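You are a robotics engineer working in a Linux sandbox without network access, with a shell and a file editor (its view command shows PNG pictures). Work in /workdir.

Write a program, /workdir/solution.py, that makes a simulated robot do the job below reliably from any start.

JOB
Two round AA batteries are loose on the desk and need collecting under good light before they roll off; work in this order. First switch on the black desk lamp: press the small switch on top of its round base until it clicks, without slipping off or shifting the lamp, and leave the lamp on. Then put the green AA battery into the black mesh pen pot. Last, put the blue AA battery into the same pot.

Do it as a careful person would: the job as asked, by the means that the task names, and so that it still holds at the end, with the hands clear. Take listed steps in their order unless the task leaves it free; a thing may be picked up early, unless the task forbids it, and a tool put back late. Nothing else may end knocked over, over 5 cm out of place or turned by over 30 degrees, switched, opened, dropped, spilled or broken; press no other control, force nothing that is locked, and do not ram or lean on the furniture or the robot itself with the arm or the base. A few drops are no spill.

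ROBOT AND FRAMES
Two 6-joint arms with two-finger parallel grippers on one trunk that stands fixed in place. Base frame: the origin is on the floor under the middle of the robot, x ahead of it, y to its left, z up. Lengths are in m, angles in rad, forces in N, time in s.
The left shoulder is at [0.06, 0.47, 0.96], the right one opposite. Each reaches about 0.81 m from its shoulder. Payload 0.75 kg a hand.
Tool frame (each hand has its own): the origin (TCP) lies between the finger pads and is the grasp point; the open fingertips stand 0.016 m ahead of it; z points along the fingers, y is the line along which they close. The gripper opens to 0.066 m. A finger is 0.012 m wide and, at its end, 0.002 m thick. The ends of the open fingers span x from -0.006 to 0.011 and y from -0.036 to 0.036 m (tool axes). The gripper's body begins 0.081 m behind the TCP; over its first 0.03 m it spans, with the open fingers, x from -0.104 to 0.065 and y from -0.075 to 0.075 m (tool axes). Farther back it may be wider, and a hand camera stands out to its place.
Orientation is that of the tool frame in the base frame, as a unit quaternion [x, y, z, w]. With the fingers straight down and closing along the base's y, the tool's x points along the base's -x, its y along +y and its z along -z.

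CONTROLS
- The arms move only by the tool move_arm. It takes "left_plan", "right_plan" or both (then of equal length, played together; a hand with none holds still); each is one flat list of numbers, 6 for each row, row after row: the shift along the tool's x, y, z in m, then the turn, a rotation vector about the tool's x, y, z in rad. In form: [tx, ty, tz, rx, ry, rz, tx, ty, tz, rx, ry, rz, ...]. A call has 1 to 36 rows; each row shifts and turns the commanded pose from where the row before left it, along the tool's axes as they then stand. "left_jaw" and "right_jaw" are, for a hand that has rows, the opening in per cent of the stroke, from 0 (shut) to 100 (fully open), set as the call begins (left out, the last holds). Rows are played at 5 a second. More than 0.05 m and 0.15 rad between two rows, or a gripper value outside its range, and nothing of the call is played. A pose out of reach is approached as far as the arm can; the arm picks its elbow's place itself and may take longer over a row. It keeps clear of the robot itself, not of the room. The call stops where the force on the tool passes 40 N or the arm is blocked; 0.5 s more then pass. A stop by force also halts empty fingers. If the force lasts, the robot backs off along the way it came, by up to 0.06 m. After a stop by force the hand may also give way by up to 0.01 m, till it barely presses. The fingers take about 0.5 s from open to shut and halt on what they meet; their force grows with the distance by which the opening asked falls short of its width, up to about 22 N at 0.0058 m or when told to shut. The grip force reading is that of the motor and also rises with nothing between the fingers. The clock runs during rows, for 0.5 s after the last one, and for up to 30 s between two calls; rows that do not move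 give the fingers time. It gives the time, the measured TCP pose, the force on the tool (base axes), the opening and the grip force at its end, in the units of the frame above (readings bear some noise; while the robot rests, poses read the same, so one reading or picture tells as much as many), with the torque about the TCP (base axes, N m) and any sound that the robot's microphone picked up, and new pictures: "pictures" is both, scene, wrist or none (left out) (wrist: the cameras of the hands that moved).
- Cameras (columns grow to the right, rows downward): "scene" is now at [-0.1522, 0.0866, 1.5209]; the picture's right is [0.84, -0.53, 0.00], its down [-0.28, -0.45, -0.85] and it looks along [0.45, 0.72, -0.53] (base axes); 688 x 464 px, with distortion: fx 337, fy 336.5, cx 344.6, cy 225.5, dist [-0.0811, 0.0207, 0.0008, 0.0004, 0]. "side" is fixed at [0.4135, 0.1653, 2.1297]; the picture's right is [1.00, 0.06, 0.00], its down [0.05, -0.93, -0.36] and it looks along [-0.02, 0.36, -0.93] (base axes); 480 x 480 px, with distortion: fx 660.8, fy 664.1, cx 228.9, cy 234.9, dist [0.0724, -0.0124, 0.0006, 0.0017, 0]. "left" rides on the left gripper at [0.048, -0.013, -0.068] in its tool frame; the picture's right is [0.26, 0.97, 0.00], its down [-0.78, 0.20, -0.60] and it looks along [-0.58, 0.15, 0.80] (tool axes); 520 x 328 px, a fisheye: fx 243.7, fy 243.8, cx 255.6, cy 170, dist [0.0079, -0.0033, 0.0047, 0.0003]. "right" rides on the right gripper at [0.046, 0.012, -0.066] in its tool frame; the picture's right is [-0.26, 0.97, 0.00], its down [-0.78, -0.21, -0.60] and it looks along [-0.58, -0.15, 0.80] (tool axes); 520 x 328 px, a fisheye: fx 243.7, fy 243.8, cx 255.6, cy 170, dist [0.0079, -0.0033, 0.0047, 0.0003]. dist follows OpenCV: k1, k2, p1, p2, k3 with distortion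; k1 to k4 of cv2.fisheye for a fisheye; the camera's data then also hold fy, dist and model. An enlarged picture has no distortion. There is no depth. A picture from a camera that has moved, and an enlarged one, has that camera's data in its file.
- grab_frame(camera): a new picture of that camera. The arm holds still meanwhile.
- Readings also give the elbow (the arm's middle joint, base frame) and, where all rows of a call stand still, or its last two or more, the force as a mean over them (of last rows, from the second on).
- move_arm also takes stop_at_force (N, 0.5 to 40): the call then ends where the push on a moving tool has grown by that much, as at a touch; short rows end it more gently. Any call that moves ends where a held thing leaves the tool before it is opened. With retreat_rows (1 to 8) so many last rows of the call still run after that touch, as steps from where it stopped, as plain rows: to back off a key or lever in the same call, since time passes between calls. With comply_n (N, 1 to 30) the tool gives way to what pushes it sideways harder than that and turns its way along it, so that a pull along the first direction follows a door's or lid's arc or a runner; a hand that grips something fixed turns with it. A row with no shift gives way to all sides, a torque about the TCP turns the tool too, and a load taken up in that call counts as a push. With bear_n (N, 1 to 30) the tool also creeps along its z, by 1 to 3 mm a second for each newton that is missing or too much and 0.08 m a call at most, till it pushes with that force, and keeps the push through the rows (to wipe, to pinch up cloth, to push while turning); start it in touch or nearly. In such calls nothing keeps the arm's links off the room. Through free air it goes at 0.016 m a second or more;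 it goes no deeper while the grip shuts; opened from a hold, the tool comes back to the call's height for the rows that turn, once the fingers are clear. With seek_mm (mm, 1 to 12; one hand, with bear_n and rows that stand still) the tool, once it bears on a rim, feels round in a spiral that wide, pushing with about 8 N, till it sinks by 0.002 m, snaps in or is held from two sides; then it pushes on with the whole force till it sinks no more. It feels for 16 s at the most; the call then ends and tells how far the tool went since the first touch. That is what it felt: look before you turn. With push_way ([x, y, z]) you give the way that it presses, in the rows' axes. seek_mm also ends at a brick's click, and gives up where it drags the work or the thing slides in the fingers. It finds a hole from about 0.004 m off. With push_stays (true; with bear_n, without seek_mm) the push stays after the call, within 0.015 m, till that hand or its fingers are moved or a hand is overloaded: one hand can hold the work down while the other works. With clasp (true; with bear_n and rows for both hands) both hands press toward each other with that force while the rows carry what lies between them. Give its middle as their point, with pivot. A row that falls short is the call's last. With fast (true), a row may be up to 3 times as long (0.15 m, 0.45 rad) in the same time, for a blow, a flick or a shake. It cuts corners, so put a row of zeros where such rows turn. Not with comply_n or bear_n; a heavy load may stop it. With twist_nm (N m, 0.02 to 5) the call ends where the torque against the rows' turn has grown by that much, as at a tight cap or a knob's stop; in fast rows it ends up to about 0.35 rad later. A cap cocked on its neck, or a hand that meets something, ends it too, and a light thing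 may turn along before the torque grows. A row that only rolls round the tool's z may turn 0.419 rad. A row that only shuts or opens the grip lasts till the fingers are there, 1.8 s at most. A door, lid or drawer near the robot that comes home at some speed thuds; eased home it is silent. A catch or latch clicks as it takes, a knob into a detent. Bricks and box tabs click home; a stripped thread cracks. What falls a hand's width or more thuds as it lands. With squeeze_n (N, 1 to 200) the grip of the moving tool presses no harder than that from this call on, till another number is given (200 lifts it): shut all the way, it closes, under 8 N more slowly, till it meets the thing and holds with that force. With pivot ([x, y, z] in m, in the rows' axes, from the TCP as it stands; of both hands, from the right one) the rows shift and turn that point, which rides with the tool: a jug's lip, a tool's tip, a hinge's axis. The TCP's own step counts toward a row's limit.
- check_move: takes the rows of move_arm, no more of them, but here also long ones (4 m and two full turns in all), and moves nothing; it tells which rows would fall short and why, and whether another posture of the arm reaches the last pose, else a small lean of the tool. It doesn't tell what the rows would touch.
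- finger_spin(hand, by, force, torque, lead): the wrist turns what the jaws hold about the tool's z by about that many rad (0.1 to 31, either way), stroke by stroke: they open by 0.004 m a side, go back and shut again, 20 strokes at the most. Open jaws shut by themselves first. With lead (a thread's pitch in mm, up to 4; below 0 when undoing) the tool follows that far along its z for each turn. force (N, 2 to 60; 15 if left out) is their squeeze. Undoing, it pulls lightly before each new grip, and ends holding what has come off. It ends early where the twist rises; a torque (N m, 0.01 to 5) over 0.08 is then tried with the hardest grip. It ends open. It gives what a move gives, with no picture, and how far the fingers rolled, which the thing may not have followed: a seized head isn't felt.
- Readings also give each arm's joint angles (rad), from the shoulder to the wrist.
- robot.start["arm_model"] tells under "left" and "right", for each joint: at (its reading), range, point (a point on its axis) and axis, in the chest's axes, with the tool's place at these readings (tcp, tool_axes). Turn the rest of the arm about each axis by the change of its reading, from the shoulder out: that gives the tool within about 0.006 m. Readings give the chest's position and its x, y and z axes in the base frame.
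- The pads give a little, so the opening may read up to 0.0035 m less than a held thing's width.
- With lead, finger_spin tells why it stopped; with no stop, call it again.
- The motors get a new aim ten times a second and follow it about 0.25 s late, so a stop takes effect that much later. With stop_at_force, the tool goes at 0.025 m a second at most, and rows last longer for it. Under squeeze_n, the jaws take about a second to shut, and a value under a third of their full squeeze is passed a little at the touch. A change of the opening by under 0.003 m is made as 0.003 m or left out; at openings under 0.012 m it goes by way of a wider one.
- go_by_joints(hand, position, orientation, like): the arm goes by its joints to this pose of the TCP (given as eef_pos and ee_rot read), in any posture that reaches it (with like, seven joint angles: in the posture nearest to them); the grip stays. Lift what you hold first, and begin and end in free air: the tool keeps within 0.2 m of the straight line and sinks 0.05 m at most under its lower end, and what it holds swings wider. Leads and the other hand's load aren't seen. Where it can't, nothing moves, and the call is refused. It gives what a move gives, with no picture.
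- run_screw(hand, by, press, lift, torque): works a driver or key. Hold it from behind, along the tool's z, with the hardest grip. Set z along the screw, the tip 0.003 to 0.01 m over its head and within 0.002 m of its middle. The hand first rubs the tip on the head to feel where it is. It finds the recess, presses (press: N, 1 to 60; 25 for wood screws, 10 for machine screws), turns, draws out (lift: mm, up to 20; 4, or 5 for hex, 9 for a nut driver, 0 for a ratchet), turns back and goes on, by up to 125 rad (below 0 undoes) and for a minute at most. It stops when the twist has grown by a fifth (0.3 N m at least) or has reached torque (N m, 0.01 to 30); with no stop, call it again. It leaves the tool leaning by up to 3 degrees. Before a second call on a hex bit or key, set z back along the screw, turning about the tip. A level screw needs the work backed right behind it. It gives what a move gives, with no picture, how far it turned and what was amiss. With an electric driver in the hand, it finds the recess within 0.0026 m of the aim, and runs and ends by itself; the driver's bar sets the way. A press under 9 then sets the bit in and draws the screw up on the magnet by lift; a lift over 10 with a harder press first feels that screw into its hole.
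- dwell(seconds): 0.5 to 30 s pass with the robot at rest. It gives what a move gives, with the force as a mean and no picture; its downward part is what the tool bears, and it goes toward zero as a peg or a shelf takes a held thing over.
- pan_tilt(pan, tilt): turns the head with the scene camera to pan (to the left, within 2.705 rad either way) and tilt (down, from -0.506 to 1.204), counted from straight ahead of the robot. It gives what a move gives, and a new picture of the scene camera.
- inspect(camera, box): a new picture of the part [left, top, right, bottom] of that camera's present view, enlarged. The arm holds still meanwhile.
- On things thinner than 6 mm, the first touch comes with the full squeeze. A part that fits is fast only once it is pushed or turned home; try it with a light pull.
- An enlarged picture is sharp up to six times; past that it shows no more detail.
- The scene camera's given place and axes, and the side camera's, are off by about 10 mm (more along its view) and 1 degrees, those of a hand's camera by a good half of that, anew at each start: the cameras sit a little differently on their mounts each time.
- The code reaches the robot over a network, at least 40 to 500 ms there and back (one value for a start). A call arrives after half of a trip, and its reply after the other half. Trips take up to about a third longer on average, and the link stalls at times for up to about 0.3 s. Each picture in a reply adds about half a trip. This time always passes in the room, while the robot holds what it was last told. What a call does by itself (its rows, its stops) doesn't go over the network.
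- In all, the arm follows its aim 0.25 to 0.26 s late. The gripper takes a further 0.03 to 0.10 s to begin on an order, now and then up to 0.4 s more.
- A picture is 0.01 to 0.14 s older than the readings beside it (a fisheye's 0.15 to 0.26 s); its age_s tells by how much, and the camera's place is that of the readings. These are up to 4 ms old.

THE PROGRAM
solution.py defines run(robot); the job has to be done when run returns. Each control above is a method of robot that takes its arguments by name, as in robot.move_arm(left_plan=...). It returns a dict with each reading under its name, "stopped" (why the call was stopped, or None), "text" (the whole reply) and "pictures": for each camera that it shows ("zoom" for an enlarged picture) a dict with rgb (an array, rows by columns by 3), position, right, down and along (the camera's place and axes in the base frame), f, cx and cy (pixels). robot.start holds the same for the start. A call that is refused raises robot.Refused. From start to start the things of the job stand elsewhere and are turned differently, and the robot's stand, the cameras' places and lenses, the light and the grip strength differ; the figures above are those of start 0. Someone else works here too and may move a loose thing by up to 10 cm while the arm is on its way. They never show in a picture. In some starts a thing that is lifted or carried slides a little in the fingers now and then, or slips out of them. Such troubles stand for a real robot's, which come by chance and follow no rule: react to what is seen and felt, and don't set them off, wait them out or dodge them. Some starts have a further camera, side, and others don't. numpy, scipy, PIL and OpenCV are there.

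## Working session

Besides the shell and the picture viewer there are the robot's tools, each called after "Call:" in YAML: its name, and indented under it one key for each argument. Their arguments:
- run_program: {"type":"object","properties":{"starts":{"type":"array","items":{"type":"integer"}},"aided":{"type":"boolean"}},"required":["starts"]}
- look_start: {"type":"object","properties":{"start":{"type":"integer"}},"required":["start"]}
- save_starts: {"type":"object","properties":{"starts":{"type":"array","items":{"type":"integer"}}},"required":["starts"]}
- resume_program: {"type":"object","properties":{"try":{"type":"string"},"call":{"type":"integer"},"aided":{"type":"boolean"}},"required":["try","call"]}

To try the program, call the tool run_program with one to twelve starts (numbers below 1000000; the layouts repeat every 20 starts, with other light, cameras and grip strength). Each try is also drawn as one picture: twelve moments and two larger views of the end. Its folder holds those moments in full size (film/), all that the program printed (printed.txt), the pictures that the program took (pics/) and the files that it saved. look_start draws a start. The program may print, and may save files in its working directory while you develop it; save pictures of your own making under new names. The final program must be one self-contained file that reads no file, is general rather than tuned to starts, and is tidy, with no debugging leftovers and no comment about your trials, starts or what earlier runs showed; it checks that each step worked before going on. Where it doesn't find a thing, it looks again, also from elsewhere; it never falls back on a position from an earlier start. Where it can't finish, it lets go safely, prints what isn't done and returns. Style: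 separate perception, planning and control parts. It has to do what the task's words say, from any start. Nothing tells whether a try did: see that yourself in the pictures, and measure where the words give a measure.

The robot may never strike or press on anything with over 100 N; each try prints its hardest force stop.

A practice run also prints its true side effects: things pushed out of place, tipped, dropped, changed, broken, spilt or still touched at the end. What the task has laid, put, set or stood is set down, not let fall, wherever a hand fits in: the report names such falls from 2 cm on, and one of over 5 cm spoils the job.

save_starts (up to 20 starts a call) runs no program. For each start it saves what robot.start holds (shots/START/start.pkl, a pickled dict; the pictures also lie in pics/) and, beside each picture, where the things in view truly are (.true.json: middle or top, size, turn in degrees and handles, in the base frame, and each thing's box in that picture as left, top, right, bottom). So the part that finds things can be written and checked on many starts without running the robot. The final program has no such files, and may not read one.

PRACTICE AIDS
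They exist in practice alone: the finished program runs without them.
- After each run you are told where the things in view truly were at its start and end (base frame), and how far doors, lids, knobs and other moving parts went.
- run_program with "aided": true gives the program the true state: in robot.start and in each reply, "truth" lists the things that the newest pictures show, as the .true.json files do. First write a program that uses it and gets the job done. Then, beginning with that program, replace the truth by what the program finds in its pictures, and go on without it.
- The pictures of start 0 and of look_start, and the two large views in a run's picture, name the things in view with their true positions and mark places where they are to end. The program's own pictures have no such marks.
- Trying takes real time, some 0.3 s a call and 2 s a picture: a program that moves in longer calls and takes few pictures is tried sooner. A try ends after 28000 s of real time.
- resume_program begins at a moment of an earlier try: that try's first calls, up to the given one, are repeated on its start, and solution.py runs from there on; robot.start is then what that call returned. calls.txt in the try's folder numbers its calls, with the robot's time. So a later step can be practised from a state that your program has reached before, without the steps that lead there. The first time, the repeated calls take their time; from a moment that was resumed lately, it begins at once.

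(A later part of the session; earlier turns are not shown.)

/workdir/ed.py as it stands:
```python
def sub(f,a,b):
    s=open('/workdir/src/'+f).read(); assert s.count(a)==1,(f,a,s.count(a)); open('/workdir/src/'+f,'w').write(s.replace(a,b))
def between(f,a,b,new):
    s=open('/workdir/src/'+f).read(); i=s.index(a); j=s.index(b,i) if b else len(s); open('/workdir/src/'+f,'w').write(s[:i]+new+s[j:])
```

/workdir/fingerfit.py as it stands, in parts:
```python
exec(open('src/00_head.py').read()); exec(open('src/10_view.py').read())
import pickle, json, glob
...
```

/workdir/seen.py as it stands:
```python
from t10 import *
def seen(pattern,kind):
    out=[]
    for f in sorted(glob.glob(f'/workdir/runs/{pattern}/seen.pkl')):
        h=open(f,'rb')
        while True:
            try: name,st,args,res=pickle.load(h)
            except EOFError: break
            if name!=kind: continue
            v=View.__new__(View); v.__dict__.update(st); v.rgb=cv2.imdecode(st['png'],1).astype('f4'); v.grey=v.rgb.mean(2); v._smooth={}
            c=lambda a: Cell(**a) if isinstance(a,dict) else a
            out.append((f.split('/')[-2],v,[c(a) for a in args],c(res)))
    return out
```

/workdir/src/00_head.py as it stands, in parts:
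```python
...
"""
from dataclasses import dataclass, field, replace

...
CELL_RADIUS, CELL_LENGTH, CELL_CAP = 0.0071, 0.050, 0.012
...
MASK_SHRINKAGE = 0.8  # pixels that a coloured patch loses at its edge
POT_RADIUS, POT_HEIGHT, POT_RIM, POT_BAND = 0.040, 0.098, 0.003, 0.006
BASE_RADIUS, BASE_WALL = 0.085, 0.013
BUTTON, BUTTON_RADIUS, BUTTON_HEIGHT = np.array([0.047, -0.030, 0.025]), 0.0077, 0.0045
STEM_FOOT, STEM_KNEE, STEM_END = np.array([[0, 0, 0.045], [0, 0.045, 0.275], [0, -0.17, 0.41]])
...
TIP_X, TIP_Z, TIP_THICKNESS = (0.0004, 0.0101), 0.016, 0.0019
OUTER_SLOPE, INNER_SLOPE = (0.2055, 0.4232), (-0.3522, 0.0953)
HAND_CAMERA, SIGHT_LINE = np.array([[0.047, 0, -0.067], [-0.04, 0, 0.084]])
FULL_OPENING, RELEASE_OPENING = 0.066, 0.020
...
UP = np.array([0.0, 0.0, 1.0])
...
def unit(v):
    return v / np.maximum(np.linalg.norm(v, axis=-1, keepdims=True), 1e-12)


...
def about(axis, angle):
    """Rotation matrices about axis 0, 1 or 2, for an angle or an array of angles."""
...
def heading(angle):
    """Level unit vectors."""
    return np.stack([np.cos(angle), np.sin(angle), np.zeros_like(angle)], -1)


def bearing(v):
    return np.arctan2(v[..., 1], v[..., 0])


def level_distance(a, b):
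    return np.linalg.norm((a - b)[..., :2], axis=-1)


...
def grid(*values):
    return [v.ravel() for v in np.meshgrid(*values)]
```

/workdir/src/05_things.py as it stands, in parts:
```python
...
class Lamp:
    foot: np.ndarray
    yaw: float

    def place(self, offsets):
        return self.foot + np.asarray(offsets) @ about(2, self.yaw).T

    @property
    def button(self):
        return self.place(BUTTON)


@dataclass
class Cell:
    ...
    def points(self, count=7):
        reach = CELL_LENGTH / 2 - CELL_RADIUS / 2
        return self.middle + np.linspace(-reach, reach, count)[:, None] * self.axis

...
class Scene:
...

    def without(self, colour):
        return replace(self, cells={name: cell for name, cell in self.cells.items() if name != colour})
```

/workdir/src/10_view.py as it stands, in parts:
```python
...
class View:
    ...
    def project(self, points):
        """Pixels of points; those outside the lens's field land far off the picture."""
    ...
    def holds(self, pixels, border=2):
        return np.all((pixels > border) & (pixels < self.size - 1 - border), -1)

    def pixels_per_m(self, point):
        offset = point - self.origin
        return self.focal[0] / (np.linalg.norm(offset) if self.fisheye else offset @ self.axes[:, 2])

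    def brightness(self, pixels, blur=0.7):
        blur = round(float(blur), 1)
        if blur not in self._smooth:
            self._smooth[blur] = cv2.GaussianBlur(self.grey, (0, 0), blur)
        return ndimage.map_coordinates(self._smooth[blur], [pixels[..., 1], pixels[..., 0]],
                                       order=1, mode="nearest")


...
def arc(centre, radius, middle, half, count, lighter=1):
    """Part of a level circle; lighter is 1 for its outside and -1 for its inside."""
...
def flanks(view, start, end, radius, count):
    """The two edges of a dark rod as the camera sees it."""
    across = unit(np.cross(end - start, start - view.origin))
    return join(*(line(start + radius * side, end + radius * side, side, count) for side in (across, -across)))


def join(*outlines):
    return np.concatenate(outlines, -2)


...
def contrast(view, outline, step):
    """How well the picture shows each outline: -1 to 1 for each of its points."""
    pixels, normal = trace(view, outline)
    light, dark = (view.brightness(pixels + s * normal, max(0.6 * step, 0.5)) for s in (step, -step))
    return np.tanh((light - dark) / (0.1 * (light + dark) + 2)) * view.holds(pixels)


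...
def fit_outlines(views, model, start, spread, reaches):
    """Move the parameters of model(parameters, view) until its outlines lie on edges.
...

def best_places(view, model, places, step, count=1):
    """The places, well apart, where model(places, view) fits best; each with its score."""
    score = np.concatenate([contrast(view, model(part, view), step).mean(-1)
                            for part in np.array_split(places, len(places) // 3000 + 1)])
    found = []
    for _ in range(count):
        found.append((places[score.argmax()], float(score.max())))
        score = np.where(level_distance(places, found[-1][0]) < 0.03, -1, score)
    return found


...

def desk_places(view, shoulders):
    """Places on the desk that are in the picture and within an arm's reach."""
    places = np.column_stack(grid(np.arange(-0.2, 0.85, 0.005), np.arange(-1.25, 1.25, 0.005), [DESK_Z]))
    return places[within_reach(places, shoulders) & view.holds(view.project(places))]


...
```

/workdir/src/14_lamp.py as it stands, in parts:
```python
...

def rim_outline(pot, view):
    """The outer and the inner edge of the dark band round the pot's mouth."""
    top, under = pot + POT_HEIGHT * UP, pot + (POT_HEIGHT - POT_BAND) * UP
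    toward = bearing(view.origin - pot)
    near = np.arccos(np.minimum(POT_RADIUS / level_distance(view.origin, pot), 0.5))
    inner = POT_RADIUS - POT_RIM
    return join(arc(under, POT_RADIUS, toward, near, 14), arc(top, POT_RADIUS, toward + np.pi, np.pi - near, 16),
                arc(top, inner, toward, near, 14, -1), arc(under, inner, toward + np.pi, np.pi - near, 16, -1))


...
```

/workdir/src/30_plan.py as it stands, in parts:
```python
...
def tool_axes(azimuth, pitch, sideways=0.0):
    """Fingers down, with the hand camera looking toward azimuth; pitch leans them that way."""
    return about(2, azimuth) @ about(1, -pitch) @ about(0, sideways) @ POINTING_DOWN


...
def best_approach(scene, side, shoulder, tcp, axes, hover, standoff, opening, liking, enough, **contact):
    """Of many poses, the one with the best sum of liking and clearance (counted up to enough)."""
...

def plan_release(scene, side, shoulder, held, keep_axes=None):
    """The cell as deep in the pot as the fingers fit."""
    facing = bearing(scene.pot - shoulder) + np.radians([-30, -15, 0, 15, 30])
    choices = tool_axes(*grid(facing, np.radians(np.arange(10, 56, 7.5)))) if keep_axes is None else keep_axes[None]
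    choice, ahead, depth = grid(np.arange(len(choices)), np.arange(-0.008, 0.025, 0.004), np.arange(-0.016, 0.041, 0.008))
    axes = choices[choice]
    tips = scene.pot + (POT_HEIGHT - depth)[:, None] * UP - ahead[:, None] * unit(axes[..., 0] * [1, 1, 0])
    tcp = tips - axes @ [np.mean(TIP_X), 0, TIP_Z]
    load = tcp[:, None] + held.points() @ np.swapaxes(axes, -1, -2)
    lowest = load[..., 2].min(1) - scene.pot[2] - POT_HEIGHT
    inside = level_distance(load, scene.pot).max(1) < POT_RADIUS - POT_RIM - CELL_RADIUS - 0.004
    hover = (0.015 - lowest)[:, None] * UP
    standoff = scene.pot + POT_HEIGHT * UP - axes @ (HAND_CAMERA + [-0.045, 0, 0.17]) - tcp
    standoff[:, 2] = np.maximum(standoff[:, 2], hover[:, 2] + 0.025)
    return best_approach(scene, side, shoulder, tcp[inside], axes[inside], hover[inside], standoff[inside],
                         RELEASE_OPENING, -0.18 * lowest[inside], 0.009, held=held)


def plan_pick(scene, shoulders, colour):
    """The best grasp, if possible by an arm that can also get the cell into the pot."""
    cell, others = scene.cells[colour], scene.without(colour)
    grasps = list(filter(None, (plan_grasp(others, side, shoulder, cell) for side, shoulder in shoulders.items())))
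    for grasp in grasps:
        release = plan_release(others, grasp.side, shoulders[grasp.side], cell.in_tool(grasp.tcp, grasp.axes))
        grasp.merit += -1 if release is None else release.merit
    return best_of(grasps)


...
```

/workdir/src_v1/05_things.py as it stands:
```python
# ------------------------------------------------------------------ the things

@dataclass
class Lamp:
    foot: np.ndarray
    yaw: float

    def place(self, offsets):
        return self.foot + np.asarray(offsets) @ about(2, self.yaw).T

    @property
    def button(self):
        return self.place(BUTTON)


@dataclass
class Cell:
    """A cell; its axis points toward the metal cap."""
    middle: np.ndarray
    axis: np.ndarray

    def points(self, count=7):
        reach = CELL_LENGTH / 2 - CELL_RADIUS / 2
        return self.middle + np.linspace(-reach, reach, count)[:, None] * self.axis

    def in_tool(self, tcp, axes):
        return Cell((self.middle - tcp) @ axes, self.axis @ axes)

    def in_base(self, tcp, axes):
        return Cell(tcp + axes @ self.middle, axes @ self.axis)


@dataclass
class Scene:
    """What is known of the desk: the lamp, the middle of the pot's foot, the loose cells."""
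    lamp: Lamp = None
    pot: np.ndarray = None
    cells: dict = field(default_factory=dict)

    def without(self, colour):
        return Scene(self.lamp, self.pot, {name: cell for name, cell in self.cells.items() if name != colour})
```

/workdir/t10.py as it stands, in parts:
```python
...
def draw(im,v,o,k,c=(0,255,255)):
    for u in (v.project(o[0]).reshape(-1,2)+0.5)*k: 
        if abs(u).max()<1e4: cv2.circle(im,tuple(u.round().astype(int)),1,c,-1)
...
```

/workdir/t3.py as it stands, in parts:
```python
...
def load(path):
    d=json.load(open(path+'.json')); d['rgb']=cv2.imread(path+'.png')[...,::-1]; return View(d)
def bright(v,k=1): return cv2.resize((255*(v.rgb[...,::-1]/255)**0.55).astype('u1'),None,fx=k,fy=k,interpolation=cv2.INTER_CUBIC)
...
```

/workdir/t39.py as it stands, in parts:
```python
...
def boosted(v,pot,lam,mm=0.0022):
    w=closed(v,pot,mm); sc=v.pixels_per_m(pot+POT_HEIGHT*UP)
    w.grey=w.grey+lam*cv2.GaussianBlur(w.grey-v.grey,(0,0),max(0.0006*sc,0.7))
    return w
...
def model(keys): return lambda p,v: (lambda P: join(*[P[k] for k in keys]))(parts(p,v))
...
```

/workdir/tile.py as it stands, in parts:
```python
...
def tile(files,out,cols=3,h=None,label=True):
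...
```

View /workdir/t.png

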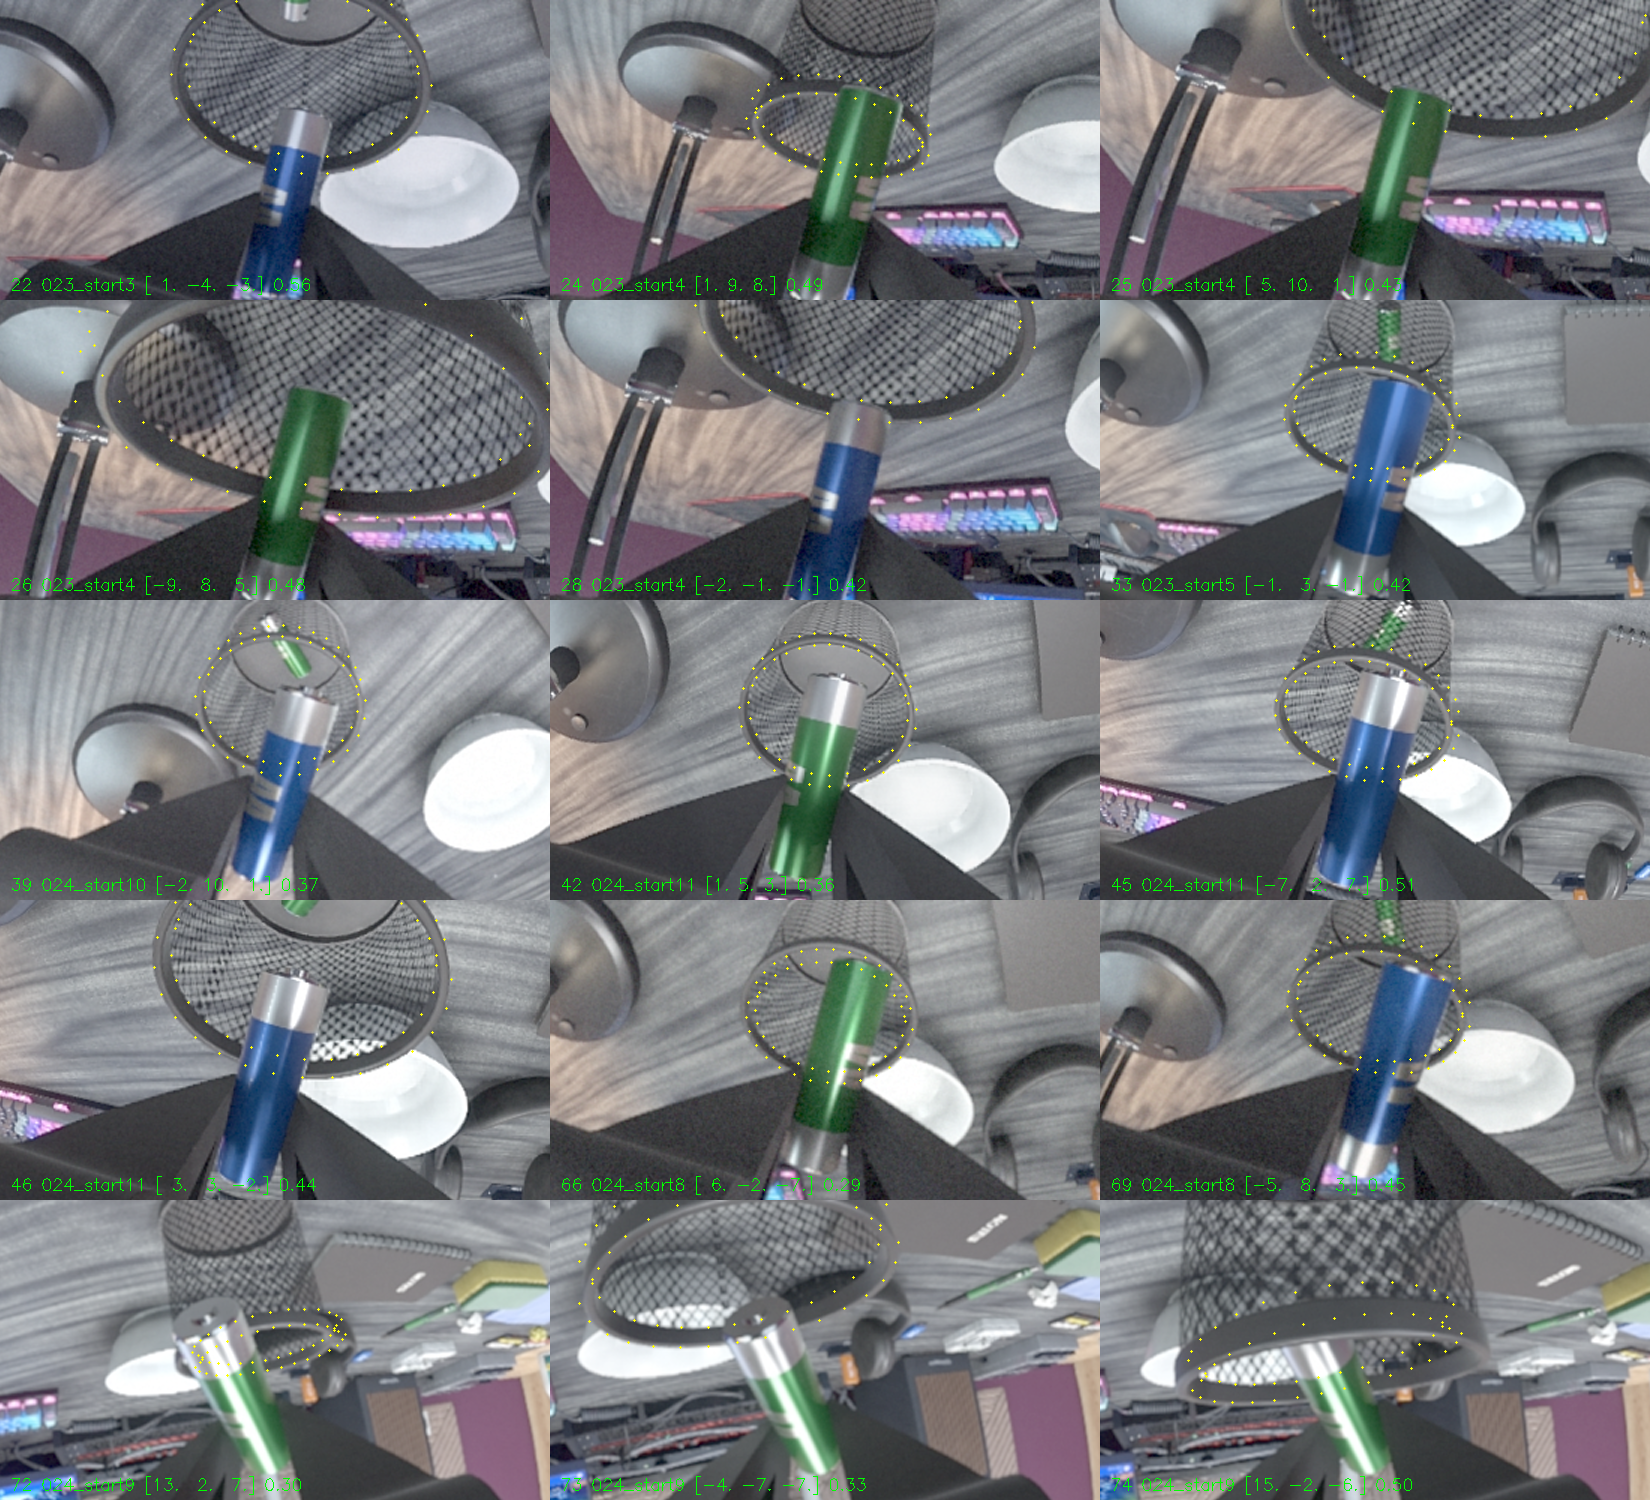

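```bash
cd /workdir && cat > t41.py <<'E'
from t39 import *
def fix2(view,model,guess,doubt,detail,depth,pull):
    scale, sight = view.pixels_per_m(guess), guess - view.origin
    step = max(detail / 2 * scale, 1.0)
    shifts = np.arange(-doubt, doubt, max(0.8 * step / scale, doubt / 50))
    stride = 1.2 * detail / np.ptp(model(guess, view)[0][:, 0])
    layers = round(depth / np.linalg.norm(sight) / stride)
    offsets = (sight + np.column_stack(grid(shifts, shifts, [0]))) * (1 + stride * np.arange(-layers, layers + 1)[:, None, None])
    places=view.origin + offsets.reshape(-1, 3)
    score = np.concatenate([contrast(view, model(part, view), step).mean(-1) for part in np.array_split(places, len(places) // 3000 + 1)])
    place=places[(score-pull*np.linalg.norm(places-guess,axis=1)).argmax()]
    ways = np.array([[1, 0, 0], [0, 1, 0], unit(place - view.origin)])
    x, _ = fit_outlines([view], lambda x, _: model(place + x @ ways, view), np.zeros(3), [0.004, 0.004, max(depth, 0.0005)], [2 * step, 1.2 * step + 1, 2])
    place = place + x @ ways
    return place, float(contrast(view, model(place, view), step).mean())
def top_model(keys):
    m=model(keys); return lambda p,v: m(p-POT_HEIGHT*UP,v)
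if __name__=='__main__':
    S=seen('02[34]*','find_rim'); out={'cl':pickle.load(open('t39.pkl','rb'))['cl']}
    V={'top':(0,'ABCD',0),'top p':(0,'ABCD',4),'E':(0,'ABCDE',0),'E p':(0,'ABCDE',4),'half E p':(-0.5,'ABCDE',4),'all p':(0,'ABCDEcd',4),'d p':(0,'ABCDEd',4)}
    for name,(lam,keys,pull) in V.items():
        t=time.time(); R=[]
        for n,v,a,r in S:
            w=boosted(v,a[0],lam); g=a[0]+POT_HEIGHT*UP
            p,s=fix2(w,top_model(keys),g,max(a[1],0.015),0.003,0.7*max(a[1],0.015),pull); R.append([*(p-g)*1000,s])
        out[name]=R=np.array(R); print(name,round(time.time()-t),'score min/med',R[:,3].min().round(2),np.median(R[:,3]).round(2),flush=True)
    pickle.dump(out,open('t41.pkl','wb'))
    med=np.median([R[:,:3] for R in out.values()],0)
    for name,R in out.items():
        e=np.linalg.norm(R[:,:3]-med,axis=1); print(name.ljust(9),'rms',np.sqrt((e**2).mean()).round(1),{int(i):int(e[i]) for i in np.flatnonzero(e>3.5)})
    for i in (26,66,72,73,74): print(i,[R[i,:3].round().tolist() for R in out.values()])
E
python3 t41.py
```

```text
top 20 score min/med 0.24 0.54
top p 21 score min/med 0.24 0.54
E 25 score min/med 0.28 0.44
E p 25 score min/med 0.28 0.44
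half E p 24 score min/med 0.28 0.45
all p 32 score min/med 0.24 0.36
d p 29 score min/med 0.25 0.42
cl        rms 4.2 {26: 4, 29: 3, 39: 4, 48: 28, 53: 3, 66: 17, 67: 7, 74: 4, 75: 3}
top       rms 4.5 {36: 3, 48: 31, 52: 22, 53: 3, 54: 4, 74: 4}
top p     rms 1.5 {36: 3, 48: 8, 53: 3, 54: 4, 74: 4}
E         rms 2.7 {52: 22, 53: 3}
E p       rms 0.7 {53: 3}
half E p  rms 1.1 {49: 4, 53: 3}
all p     rms 2.4 {9: 4, 18: 3, 45: 3, 53: 3, 57: 4, 66: 4, 69: 5, 72: 16}
d p       rms 0.9 {53: 3}
26 [[-9.0, 8.0, 5.0], [-4.0, 6.0, 4.0], [-4.0, 6.0, 4.0], [-4.0, 6.0, 4.0], [-4.0, 6.0, 4.0], [-4.0, 6.0, 4.0], [-5.0, 7.0, 5.0], [-5.0, 7.0, 5.0]]
66 [[6.0, -2.0, -7.0], [-6.0, 6.0, 4.0], [-6.0, 6.0, 4.0], [-6.0, 6.0, 4.0], [-6.0, 6.0, 4.0], [-6.0, 6.0, 5.0], [-3.0, 4.0, 2.0], [-6.0, 6.0, 5.0]]
72 [[13.0, 2.0, 7.0], [13.0, 1.0, 7.0], [13.0, 1.0, 7.0], [15.0, 2.0, 6.0], [15.0, 2.0, 6.0], [15.0, 3.0, 6.0], [0.0, -7.0, 11.0], [13.0, 2.0, 7.0]]
73 [[-4.0, -7.0, -7.0], [-4.0, -7.0, -7.0], [-4.0, -7.0, -7.0], [-4.0, -7.0, -7.0], [-4.0, -7.0, -7.0], [-4.0, -7.0, -7.0], [-4.0, -7.0, -7.0], [-4.0, -7.0, -7.0]]
74 [[15.0, -2.0, -6.0], [12.0, -1.0, -5.0], [12.0, -1.0, -5.0], [10.0, -6.0, -1.0], [10.0, -6.0, -1.0], [10.0, -6.0, -1.0], [14.0, -5.0, -3.0], [14.0, -5.0, -3.0]]
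```

```bash
cd /workdir && cat > t40.py <<'E'
from t39 import *
S=seen('02[34]*','find_rim'); out=pickle.load(open('t41.pkl','rb')); ims=[]
for i in (26,48,49,52,53,66,67,72,73,74,75,54):
    n,v,a,r=S[i]; im=bright(v,1.5); R=out['E p'][i]
    draw(im,v,model('ABCDE')(a[0]+R[:3]/1000,v),1.5); cv2.putText(im,f'{i} {n} {R[:3].round()} {R[3]:.2f}',(120,290),0,0.55,(0,255,0),1); ims.append(im[:300,110:660])
tile(ims,'t.png',3)
E
python3 t40.py
```

```text
(no output)
```

View /workdir/t.png

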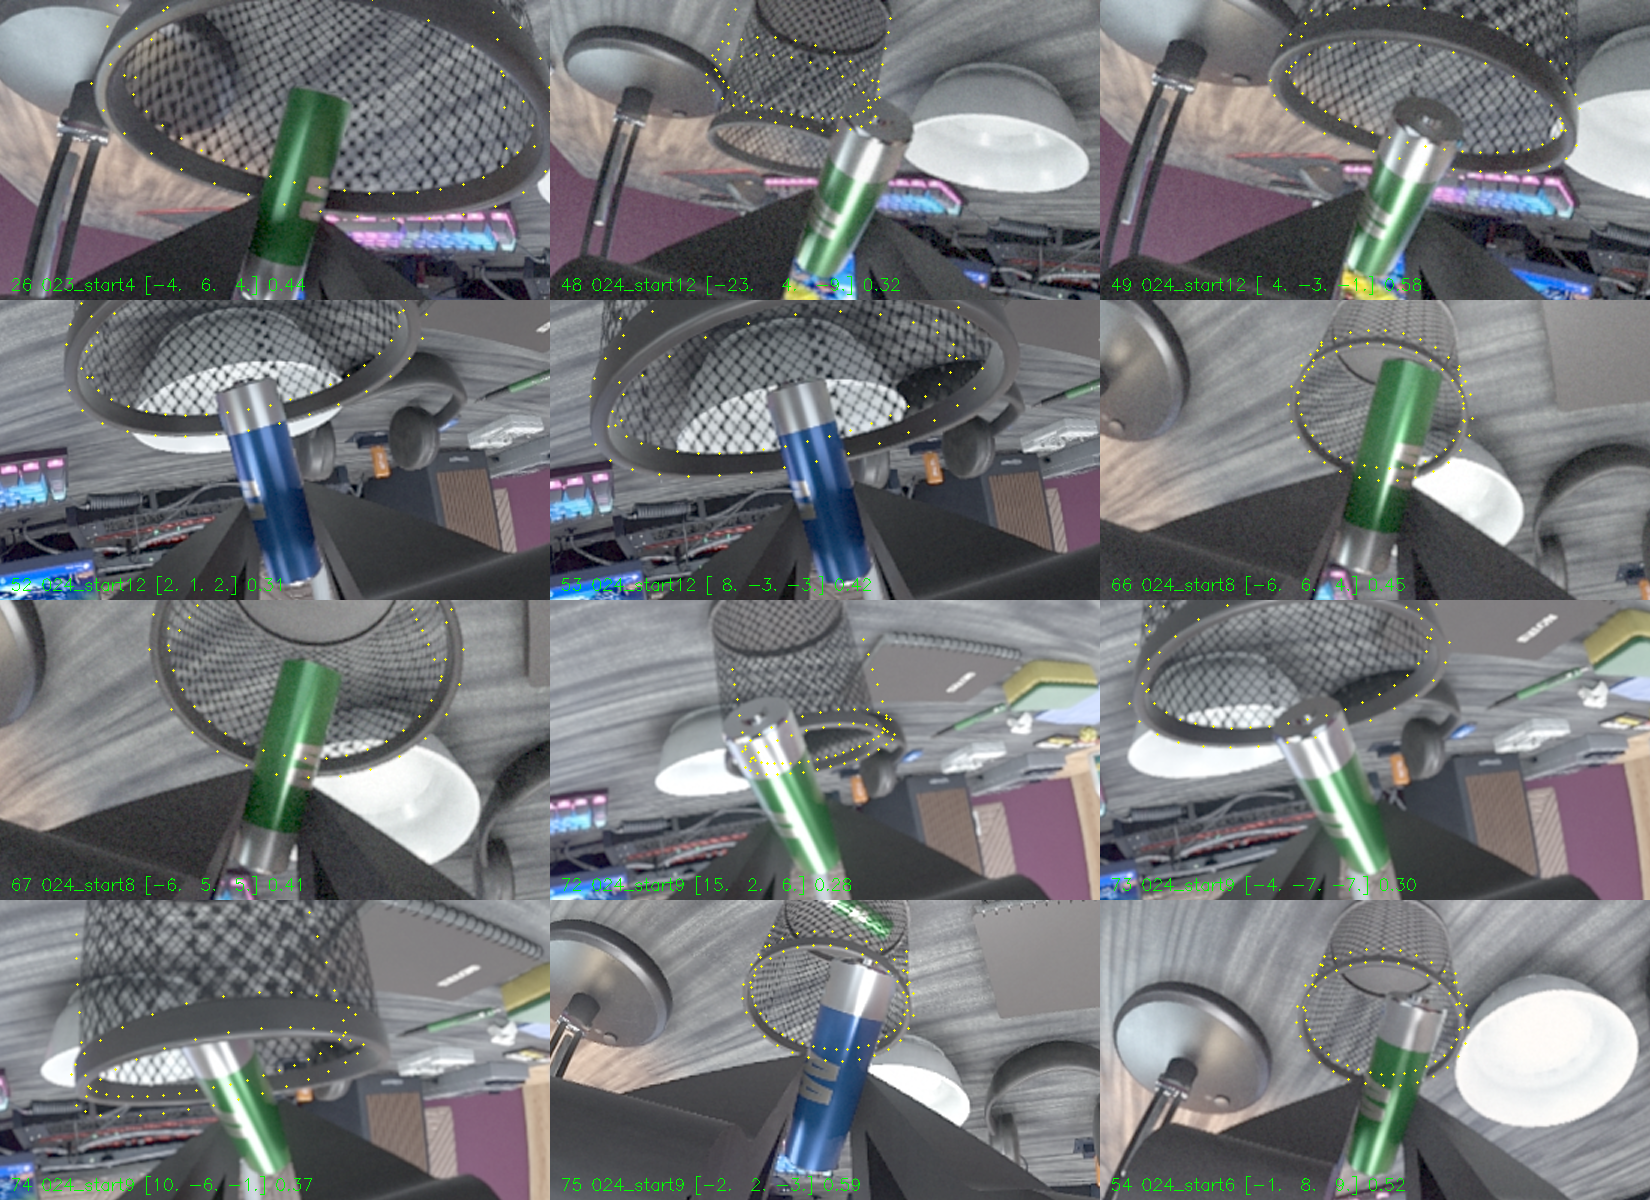

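```bash
cd /workdir && cp -r src src_v3 && python3 - <<'E'
from ed import *
between('10_view.py','def best_places(','def desk_places(','''def place_scores(view, model, places, step):
    """How well model(places, view) fits the picture at each of the places."""
    return np.concatenate([contrast(view, model(part, view), step).mean(-1)
                           for part in np.array_split(places, len(places) // 3000 + 1)])


def best_places(view, model, places, step, count):
    """The places, well apart, where a model fits best; each with its score."""
    score, found = place_scores(view, model, places, step), []
    for _ in range(count):
        found.append((places[score.argmax()], float(score.max())))
        score = np.where(level_distance(places, found[-1][0]) < 0.03, -1, score)
    return found


def fix_place(view, model, guess, doubt, detail, depth=0.0):
    """Place and score of a thing whose edges are detail or more apart; places near the guess are preferred.

    It lies within doubt of the guess: on its level or, given a depth, across the line of sight
    and within that depth along it.
    """
    scale, sight = view.pixels_per_m(guess), guess - view.origin
    across = np.linalg.svd([sight if depth else UP])[2][1:]
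    step = max(detail / 2 * scale, 1.0)
    shifts = np.arange(-doubt, doubt, max(0.8 * step / scale, doubt / 50))
    stride = detail / np.ptp(model(guess, view)[0][:, 0])
    layers = round(depth / np.linalg.norm(sight) / stride)
    stretch = 1 + stride * np.arange(-layers, layers + 1)[:, None, None]
    places = view.origin + (stretch * (sight + np.column_stack(grid(shifts, shifts)) @ across)).reshape(-1, 3)
    remoteness = np.linalg.norm(places - guess, axis=1) / max(doubt, depth)
    place = places[(place_scores(view, model, places, step) - 0.1 * remoteness).argmax()]
    ways = np.vstack([across, unit(place - view.origin)])
    x, _ = fit_outlines([view], lambda x, _: model(place + x @ ways, view), np.zeros(3),
                        [0.004, 0.004, max(depth, 0.0005)], [2 * step, 1.2 * step + 1, 2])
    place = place + x @ ways
    return place, float(contrast(view, model(place, view), step).mean())


''')
sub('10_view.py','''    def brightness(self''','''    def without_wires(self, point):
        """The view with the dark wires of a mesh at this point wiped out."""
        size = 2 * round(MESH_WIRE / 2 * self.pixels_per_m(point)) + 1
        wiped = copy(self)
        wiped.grey = cv2.morphologyEx(cv2.GaussianBlur(self.grey, (0, 0), 0.6), cv2.MORPH_CLOSE,
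                                      cv2.getStructuringElement(cv2.MORPH_ELLIPSE, (size, size)))
        wiped._smooth = {}
        return wiped

    def brightness(self''')
sub('00_head.py','from dataclasses','from copy import copy\nfrom dataclasses')
sub('00_head.py','0.003, 0.006\n','0.003, 0.006\nMESH_WIRE = 0.0022\n')
sub('00_head.py','HAND_CAMERA, SIGHT_LINE = np.array([[0.047, 0, -0.067], [-0.04, 0, 0.084]])','HAND_CAMERA = np.array([0.047, 0, -0.067])')
between('14_lamp.py','def rim_outline(',None,'''def mouth_outline(mouth, view):
    """The outer and the inner edge of the dark band round the pot's mouth, and the wall below it."""
    under, inner = mouth - POT_BAND * UP, POT_RADIUS - POT_RIM
    toward = bearing(view.origin - mouth)
    near = np.arccos(np.minimum(POT_RADIUS / level_distance(view.origin, mouth), 0.5))
    return join(arc(under, POT_RADIUS, toward, near, 14), arc(mouth, POT_RADIUS, toward + np.pi, np.pi - near, 16),
                arc(mouth, inner, toward, near, 14, -1), arc(under, inner, toward + np.pi, np.pi - near - 0.2, 20, -1),
                flanks(view, mouth - 0.7 * POT_HEIGHT * UP, under, POT_RADIUS - 0.001, 6))


def pot_outline(pot, view):
    toward = bearing(view.origin - pot)
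    return join(mouth_outline(pot + POT_HEIGHT * UP, view),
                flanks(view, pot, pot + POT_HEIGHT / 2 * UP, POT_RADIUS - 0.001, 5),
                arc(pot, POT_RADIUS, toward, 1.4, 16), arc(pot + POT_BAND * UP, POT_RADIUS, toward, 1.0, 8, -1))


def find_mouth(view, guess, doubt):
    """The middle of the pot's mouth from close by; None if it is not within doubt of the guess."""
    mouth, score = fix_place(view.without_wires(guess), mouth_outline, guess, doubt, 0.003, 0.7 * doubt)
    if DEBUG: print('    rim', ((mouth - guess) * 1000).round(1), round(score, 2))
    return mouth if score > 0.2 else None


''')
E
grep -n SIGHT_LINE src/*; cat > t42.py <<'E'
from seen import *
S=seen('02[34]*','find_rim'); old=pickle.load(open('t41.pkl','rb'))['E p']; R=[]; t=time.time()
for n,v,a,r in S:
    g=a[0]+POT_HEIGHT*UP; d=max(a[1],0.015)
    p,s=fix_place(v.without_wires(g),mouth_outline,g,d,0.003,0.7*d); R.append([*(p-g)*1000,s])
R=np.array(R); print(time.time()-t,np.sort(R[:,3]).round(2)); e=np.linalg.norm(R[:,:3]-old[:,:3],axis=1); print({int(i):int(e[i]) for i in np.flatnonzero(e>3)})
ims=[]
for i in sorted(set(np.flatnonzero(e>3))|{48,72,73,74}|set(np.argsort(R[:,3])[:4])):
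    n,v,a,r=S[i]; im=bright(v,1.5)
    draw(im,v,mouth_outline(a[0]+POT_HEIGHT*UP+R[i,:3]/1000,v),1.5); cv2.putText(im,f'{i} {n} {R[i,:3].round()} {R[i,3]:.2f}',(120,290),0,0.55,(0,255,0),1); ims.append(im[:300,110:660])
tile(ims,'t.png',3)
# false scores: pot assumed 5-10 cm away
rng=np.random.default_rng(0); F=[]
for n,v,a,r in S[::3]:
    g=a[0]+POT_HEIGHT*UP+rng.uniform(0.06,0.1)*heading(rng.uniform(0,6.28))
    F.append(fix_place(v.without_wires(g),mouth_outline,g,0.035,0.003,0.025)[1])
print(np.sort(F).round(2))
E
python3 t42.py
```

```text
28.58054208755493 [0.29 0.3  0.31 0.31 0.32 0.33 0.33 0.34 0.35 0.36 0.36 0.37 0.37 0.37 0.38 0.38 0.38 0.38 0.39 0.4  0.41 0.41 0.41 0.41 0.41 0.41 0.42 0.42 0.43 0.43 0.43 0.43 0.43 0.43 0.43 0.43 0.43 0.43 0.44
 0.44 0.44 0.44 0.44 0.44 0.44 0.45 0.45 0.45 0.46 0.46 0.46 0.47 0.47 0.47 0.48 0.48 0.48 0.49 0.49 0.49 0.5  0.51 0.51 0.52 0.53 0.54 0.54 0.54 0.55 0.56 0.56 0.57 0.58 0.59 0.59 0.59 0.63 0.65]
{36: 3, 48: 30, 49: 3, 53: 7, 72: 18, 73: 12, 74: 11}
[0.06 0.06 0.08 0.1  0.15 0.17 0.17 0.2  0.22 0.24 0.24 0.24 0.24 0.24 0.25 0.25 0.26 0.26 0.27 0.28 0.3  0.32 0.33 0.41 0.49 0.52]
```

View /workdir/t.png

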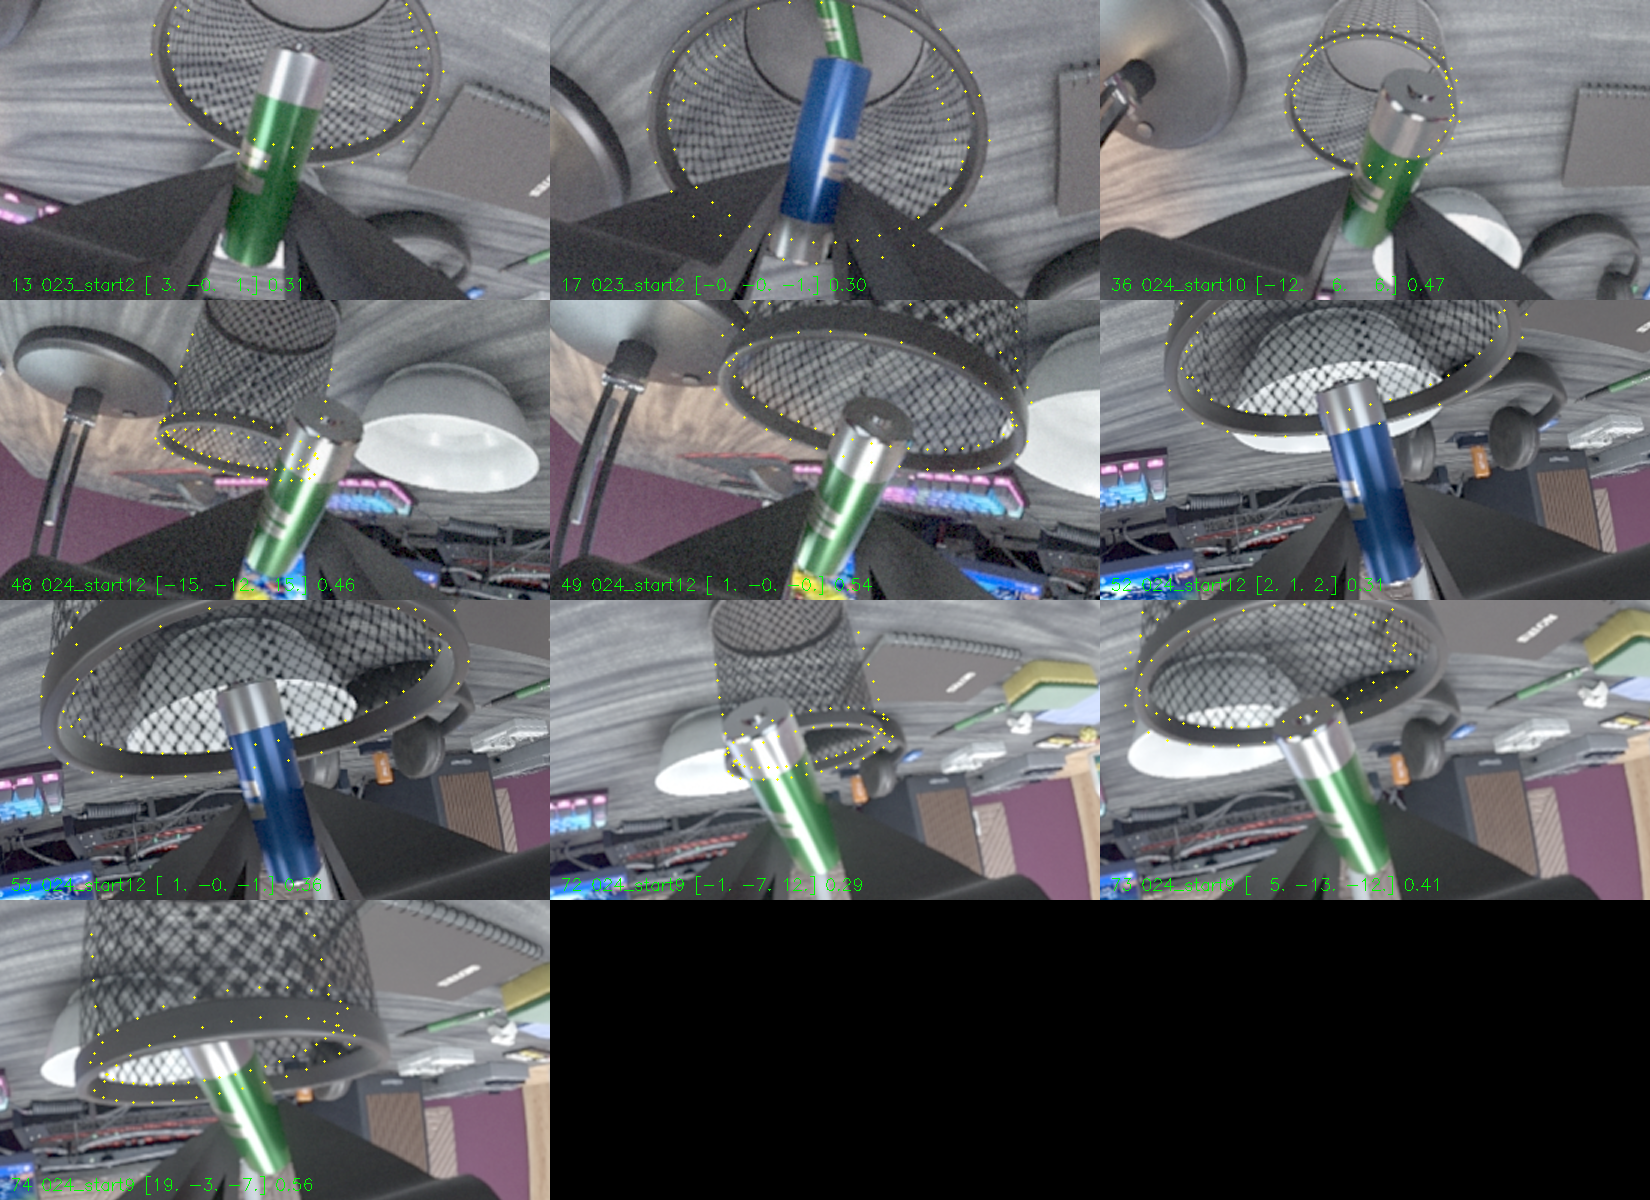

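```bash
cd /workdir && cat > t43.py <<'E'
from seen import *
S=seen('02[34]*','find_rim'); old=pickle.load(open('t41.pkl','rb'))['E p']
def meshy(v,mouth):
    w=v.without_wires(mouth); sc=v.pixels_per_m(mouth)
    tex=cv2.GaussianBlur(w.grey-cv2.GaussianBlur(v.grey,(0,0),0.6),(0,0),0.001*sc)/(w.grey+5)
    a,h=grid(np.linspace(-2,2,30),np.linspace(0.008,0.03,5))
    px=v.project(mouth+0.038*heading(bearing(mouth-v.origin)+a)-h[:,None]*UP); c,r=px[v.holds(px)].round().astype(int).T
    return np.median(tex[r,c]) if len(r) else 0
rng=np.random.default_rng(0); T=[[],[],[]]; F=[[],[],[]]
for i,(n,v,a,r) in enumerate(S):
    m=a[0]+POT_HEIGHT*UP+old[i,:3]/1000; el=np.degrees(np.arcsin(unit(v.origin-m)[2]))
    if i%3==0: ok=el>36
    if not ok: continue
    d=(0.035,0.015,0.01)[i%3]
    p,s=fix_place(v.without_wires(m),mouth_outline,m,d,0.003,0.7*d); T[i%3].append((s,meshy(v,p)))
    for k in range(3):
        g=m+rng.uniform(0.03,0.1)*heading(rng.uniform(0,6.28))
        # camera keeps its pose relative to the guess: only tests confusion with pot parts and background
        p,s=fix_place(v.without_wires(g),mouth_outline,g,d,0.003,0.7*d)
        if np.linalg.norm(p-m)>0.012: F[i%3].append((s,meshy(v,p)))
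for k in range(3):
    t,f=np.array(T[k]),np.array(F[k]); print(k,'true',np.sort(t[:,0])[:5].round(2),np.sort(t[:,1])[:5].round(3),'false',np.sort(f[:,0])[-8:].round(2),np.sort(f[:,1])[-8:].round(3))
E
python3 t43.py
```

```text
0 true [0.32 0.33 0.39 0.42 0.42] [0.015 0.027 0.027 0.028 0.029] false [0.32 0.35 0.36 0.36 0.37 0.41 0.41 0.44] [0.017 0.019 0.019 0.02  0.022 0.023 0.023 0.035]
1 true [0.3  0.33 0.33 0.37 0.38] [0.053 0.054 0.057 0.061 0.062] false [0.28 0.3  0.3  0.32 0.37 0.37 0.38 0.47] [0.025 0.027 0.027 0.035 0.059 0.081 0.101 0.13 ]
2 true [0.3  0.34 0.35 0.36 0.37] [0.067 0.071 0.072 0.072 0.074] false [0.2  0.21 0.22 0.23 0.24 0.25 0.29 0.34] [0.067 0.081 0.084 0.085 0.119 0.138 0.158 0.175]
```

```bash
cd /workdir && python3 - <<'E'
from ed import *
between('14_lamp.py','def find_mouth(',None,'''def find_mouth(view, guess, doubt):
    """The middle of the pot's mouth from close by; None unless it is seen best within doubt of the guess."""
    wiped = view.without_wires(guess)
    mouth, score = fix_place(wiped, mouth_outline, guess, doubt, 0.003, 0.7 * doubt)
    rival, rival_score = fix_place(wiped, mouth_outline, mouth, 0.11, 0.003)
    if DEBUG: print('    rim', ((mouth - guess) * 1000).round(1), round(score, 2), 'rival', ((rival - mouth) * 1000).round(), round(rival_score, 2))
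    if score < 0.2 or rival_score > score and level_distance(rival, mouth) > 0.012:
        return None
    return mouth


''')
between('30_plan.py','def plan_release(','def plan_pick(','''def plan_release(scene, side, shoulder, held, keep_axes=None):
    """The cell as deep in the pot as the fingers fit, the hand's camera looking steeply into it."""
    aside, lean, flip = grid(np.radians(np.arange(-45, 46, 15)), np.radians(np.arange(10, 56, 7.5)), [0, np.pi])
    choices = tool_axes(bearing(scene.pot - shoulder) + aside, lean) @ about(2, flip)
    choices = choices if keep_axes is None else keep_axes[None]
    choice, ahead, depth = grid(np.arange(len(choices)), np.arange(-0.016, 0.025, 0.004), np.arange(-0.016, 0.041, 0.008))
    axes = choices[choice]
    tips = scene.mouth - depth[:, None] * UP - ahead[:, None] * unit(axes[..., 0] * [1, 1, 0])
    tcp = tips - axes @ [np.mean(TIP_X), 0, TIP_Z]
    load = tcp[:, None] + held.points() @ np.swapaxes(axes, -1, -2)
    lowest = load[..., 2].min(1) - scene.mouth[2]
    inside = level_distance(load, scene.pot).max(1) < POT_RADIUS - POT_RIM - CELL_RADIUS - 0.004
    hover = (0.015 - np.minimum(lowest, -depth))[:, None] * UP
    sight = axes @ [-0.045, 0, 0.17]
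    standoff = scene.mouth - sight - axes @ HAND_CAMERA - tcp
    standoff[:, 2] = np.maximum(standoff[:, 2], hover[:, 2] + 0.025)
    liking = -0.18 * lowest + 0.06 * np.minimum(-unit(sight)[:, 2], 0.68)
    return best_approach(scene, side, shoulder, tcp[inside], axes[inside], hover[inside], standoff[inside],
                         RELEASE_OPENING, liking[inside], 0.009, held=held)


''')
sub('05_things.py','''    def without(self''','''    @property
    def mouth(self):
        return self.pot + POT_HEIGHT * UP

    def without(self''')
E
cat t25.py
```

```text
from lib import *
for s in range(20):
    sc=start_scene(s); t=time.time(); a=plan_pick(sc,SH,'c0'); b=plan_pick(sc.without('c0'),SH,'c1'); held=sc.cells['c0'].in_tool(a.tcp,a.axes); o=sc.without('c0')
    sd=[plan_set_down(o,k,S,held) for k,S in SH.items()]
    lk=[best_of(plan_lookout(sc,k,S,th+0.06*heading(bearing(th-[-.15,.05,0]))) for k,S in SH.items()) for th in(sc.pot,sc.lamp.foot)]
    print(s,a.side,b.side,[p and p.tcp[:2].round(2).tolist() for p in sd],[p and (p.side,p.tcp.round(2).tolist()) for p in lk],round(time.time()-t,1))
```

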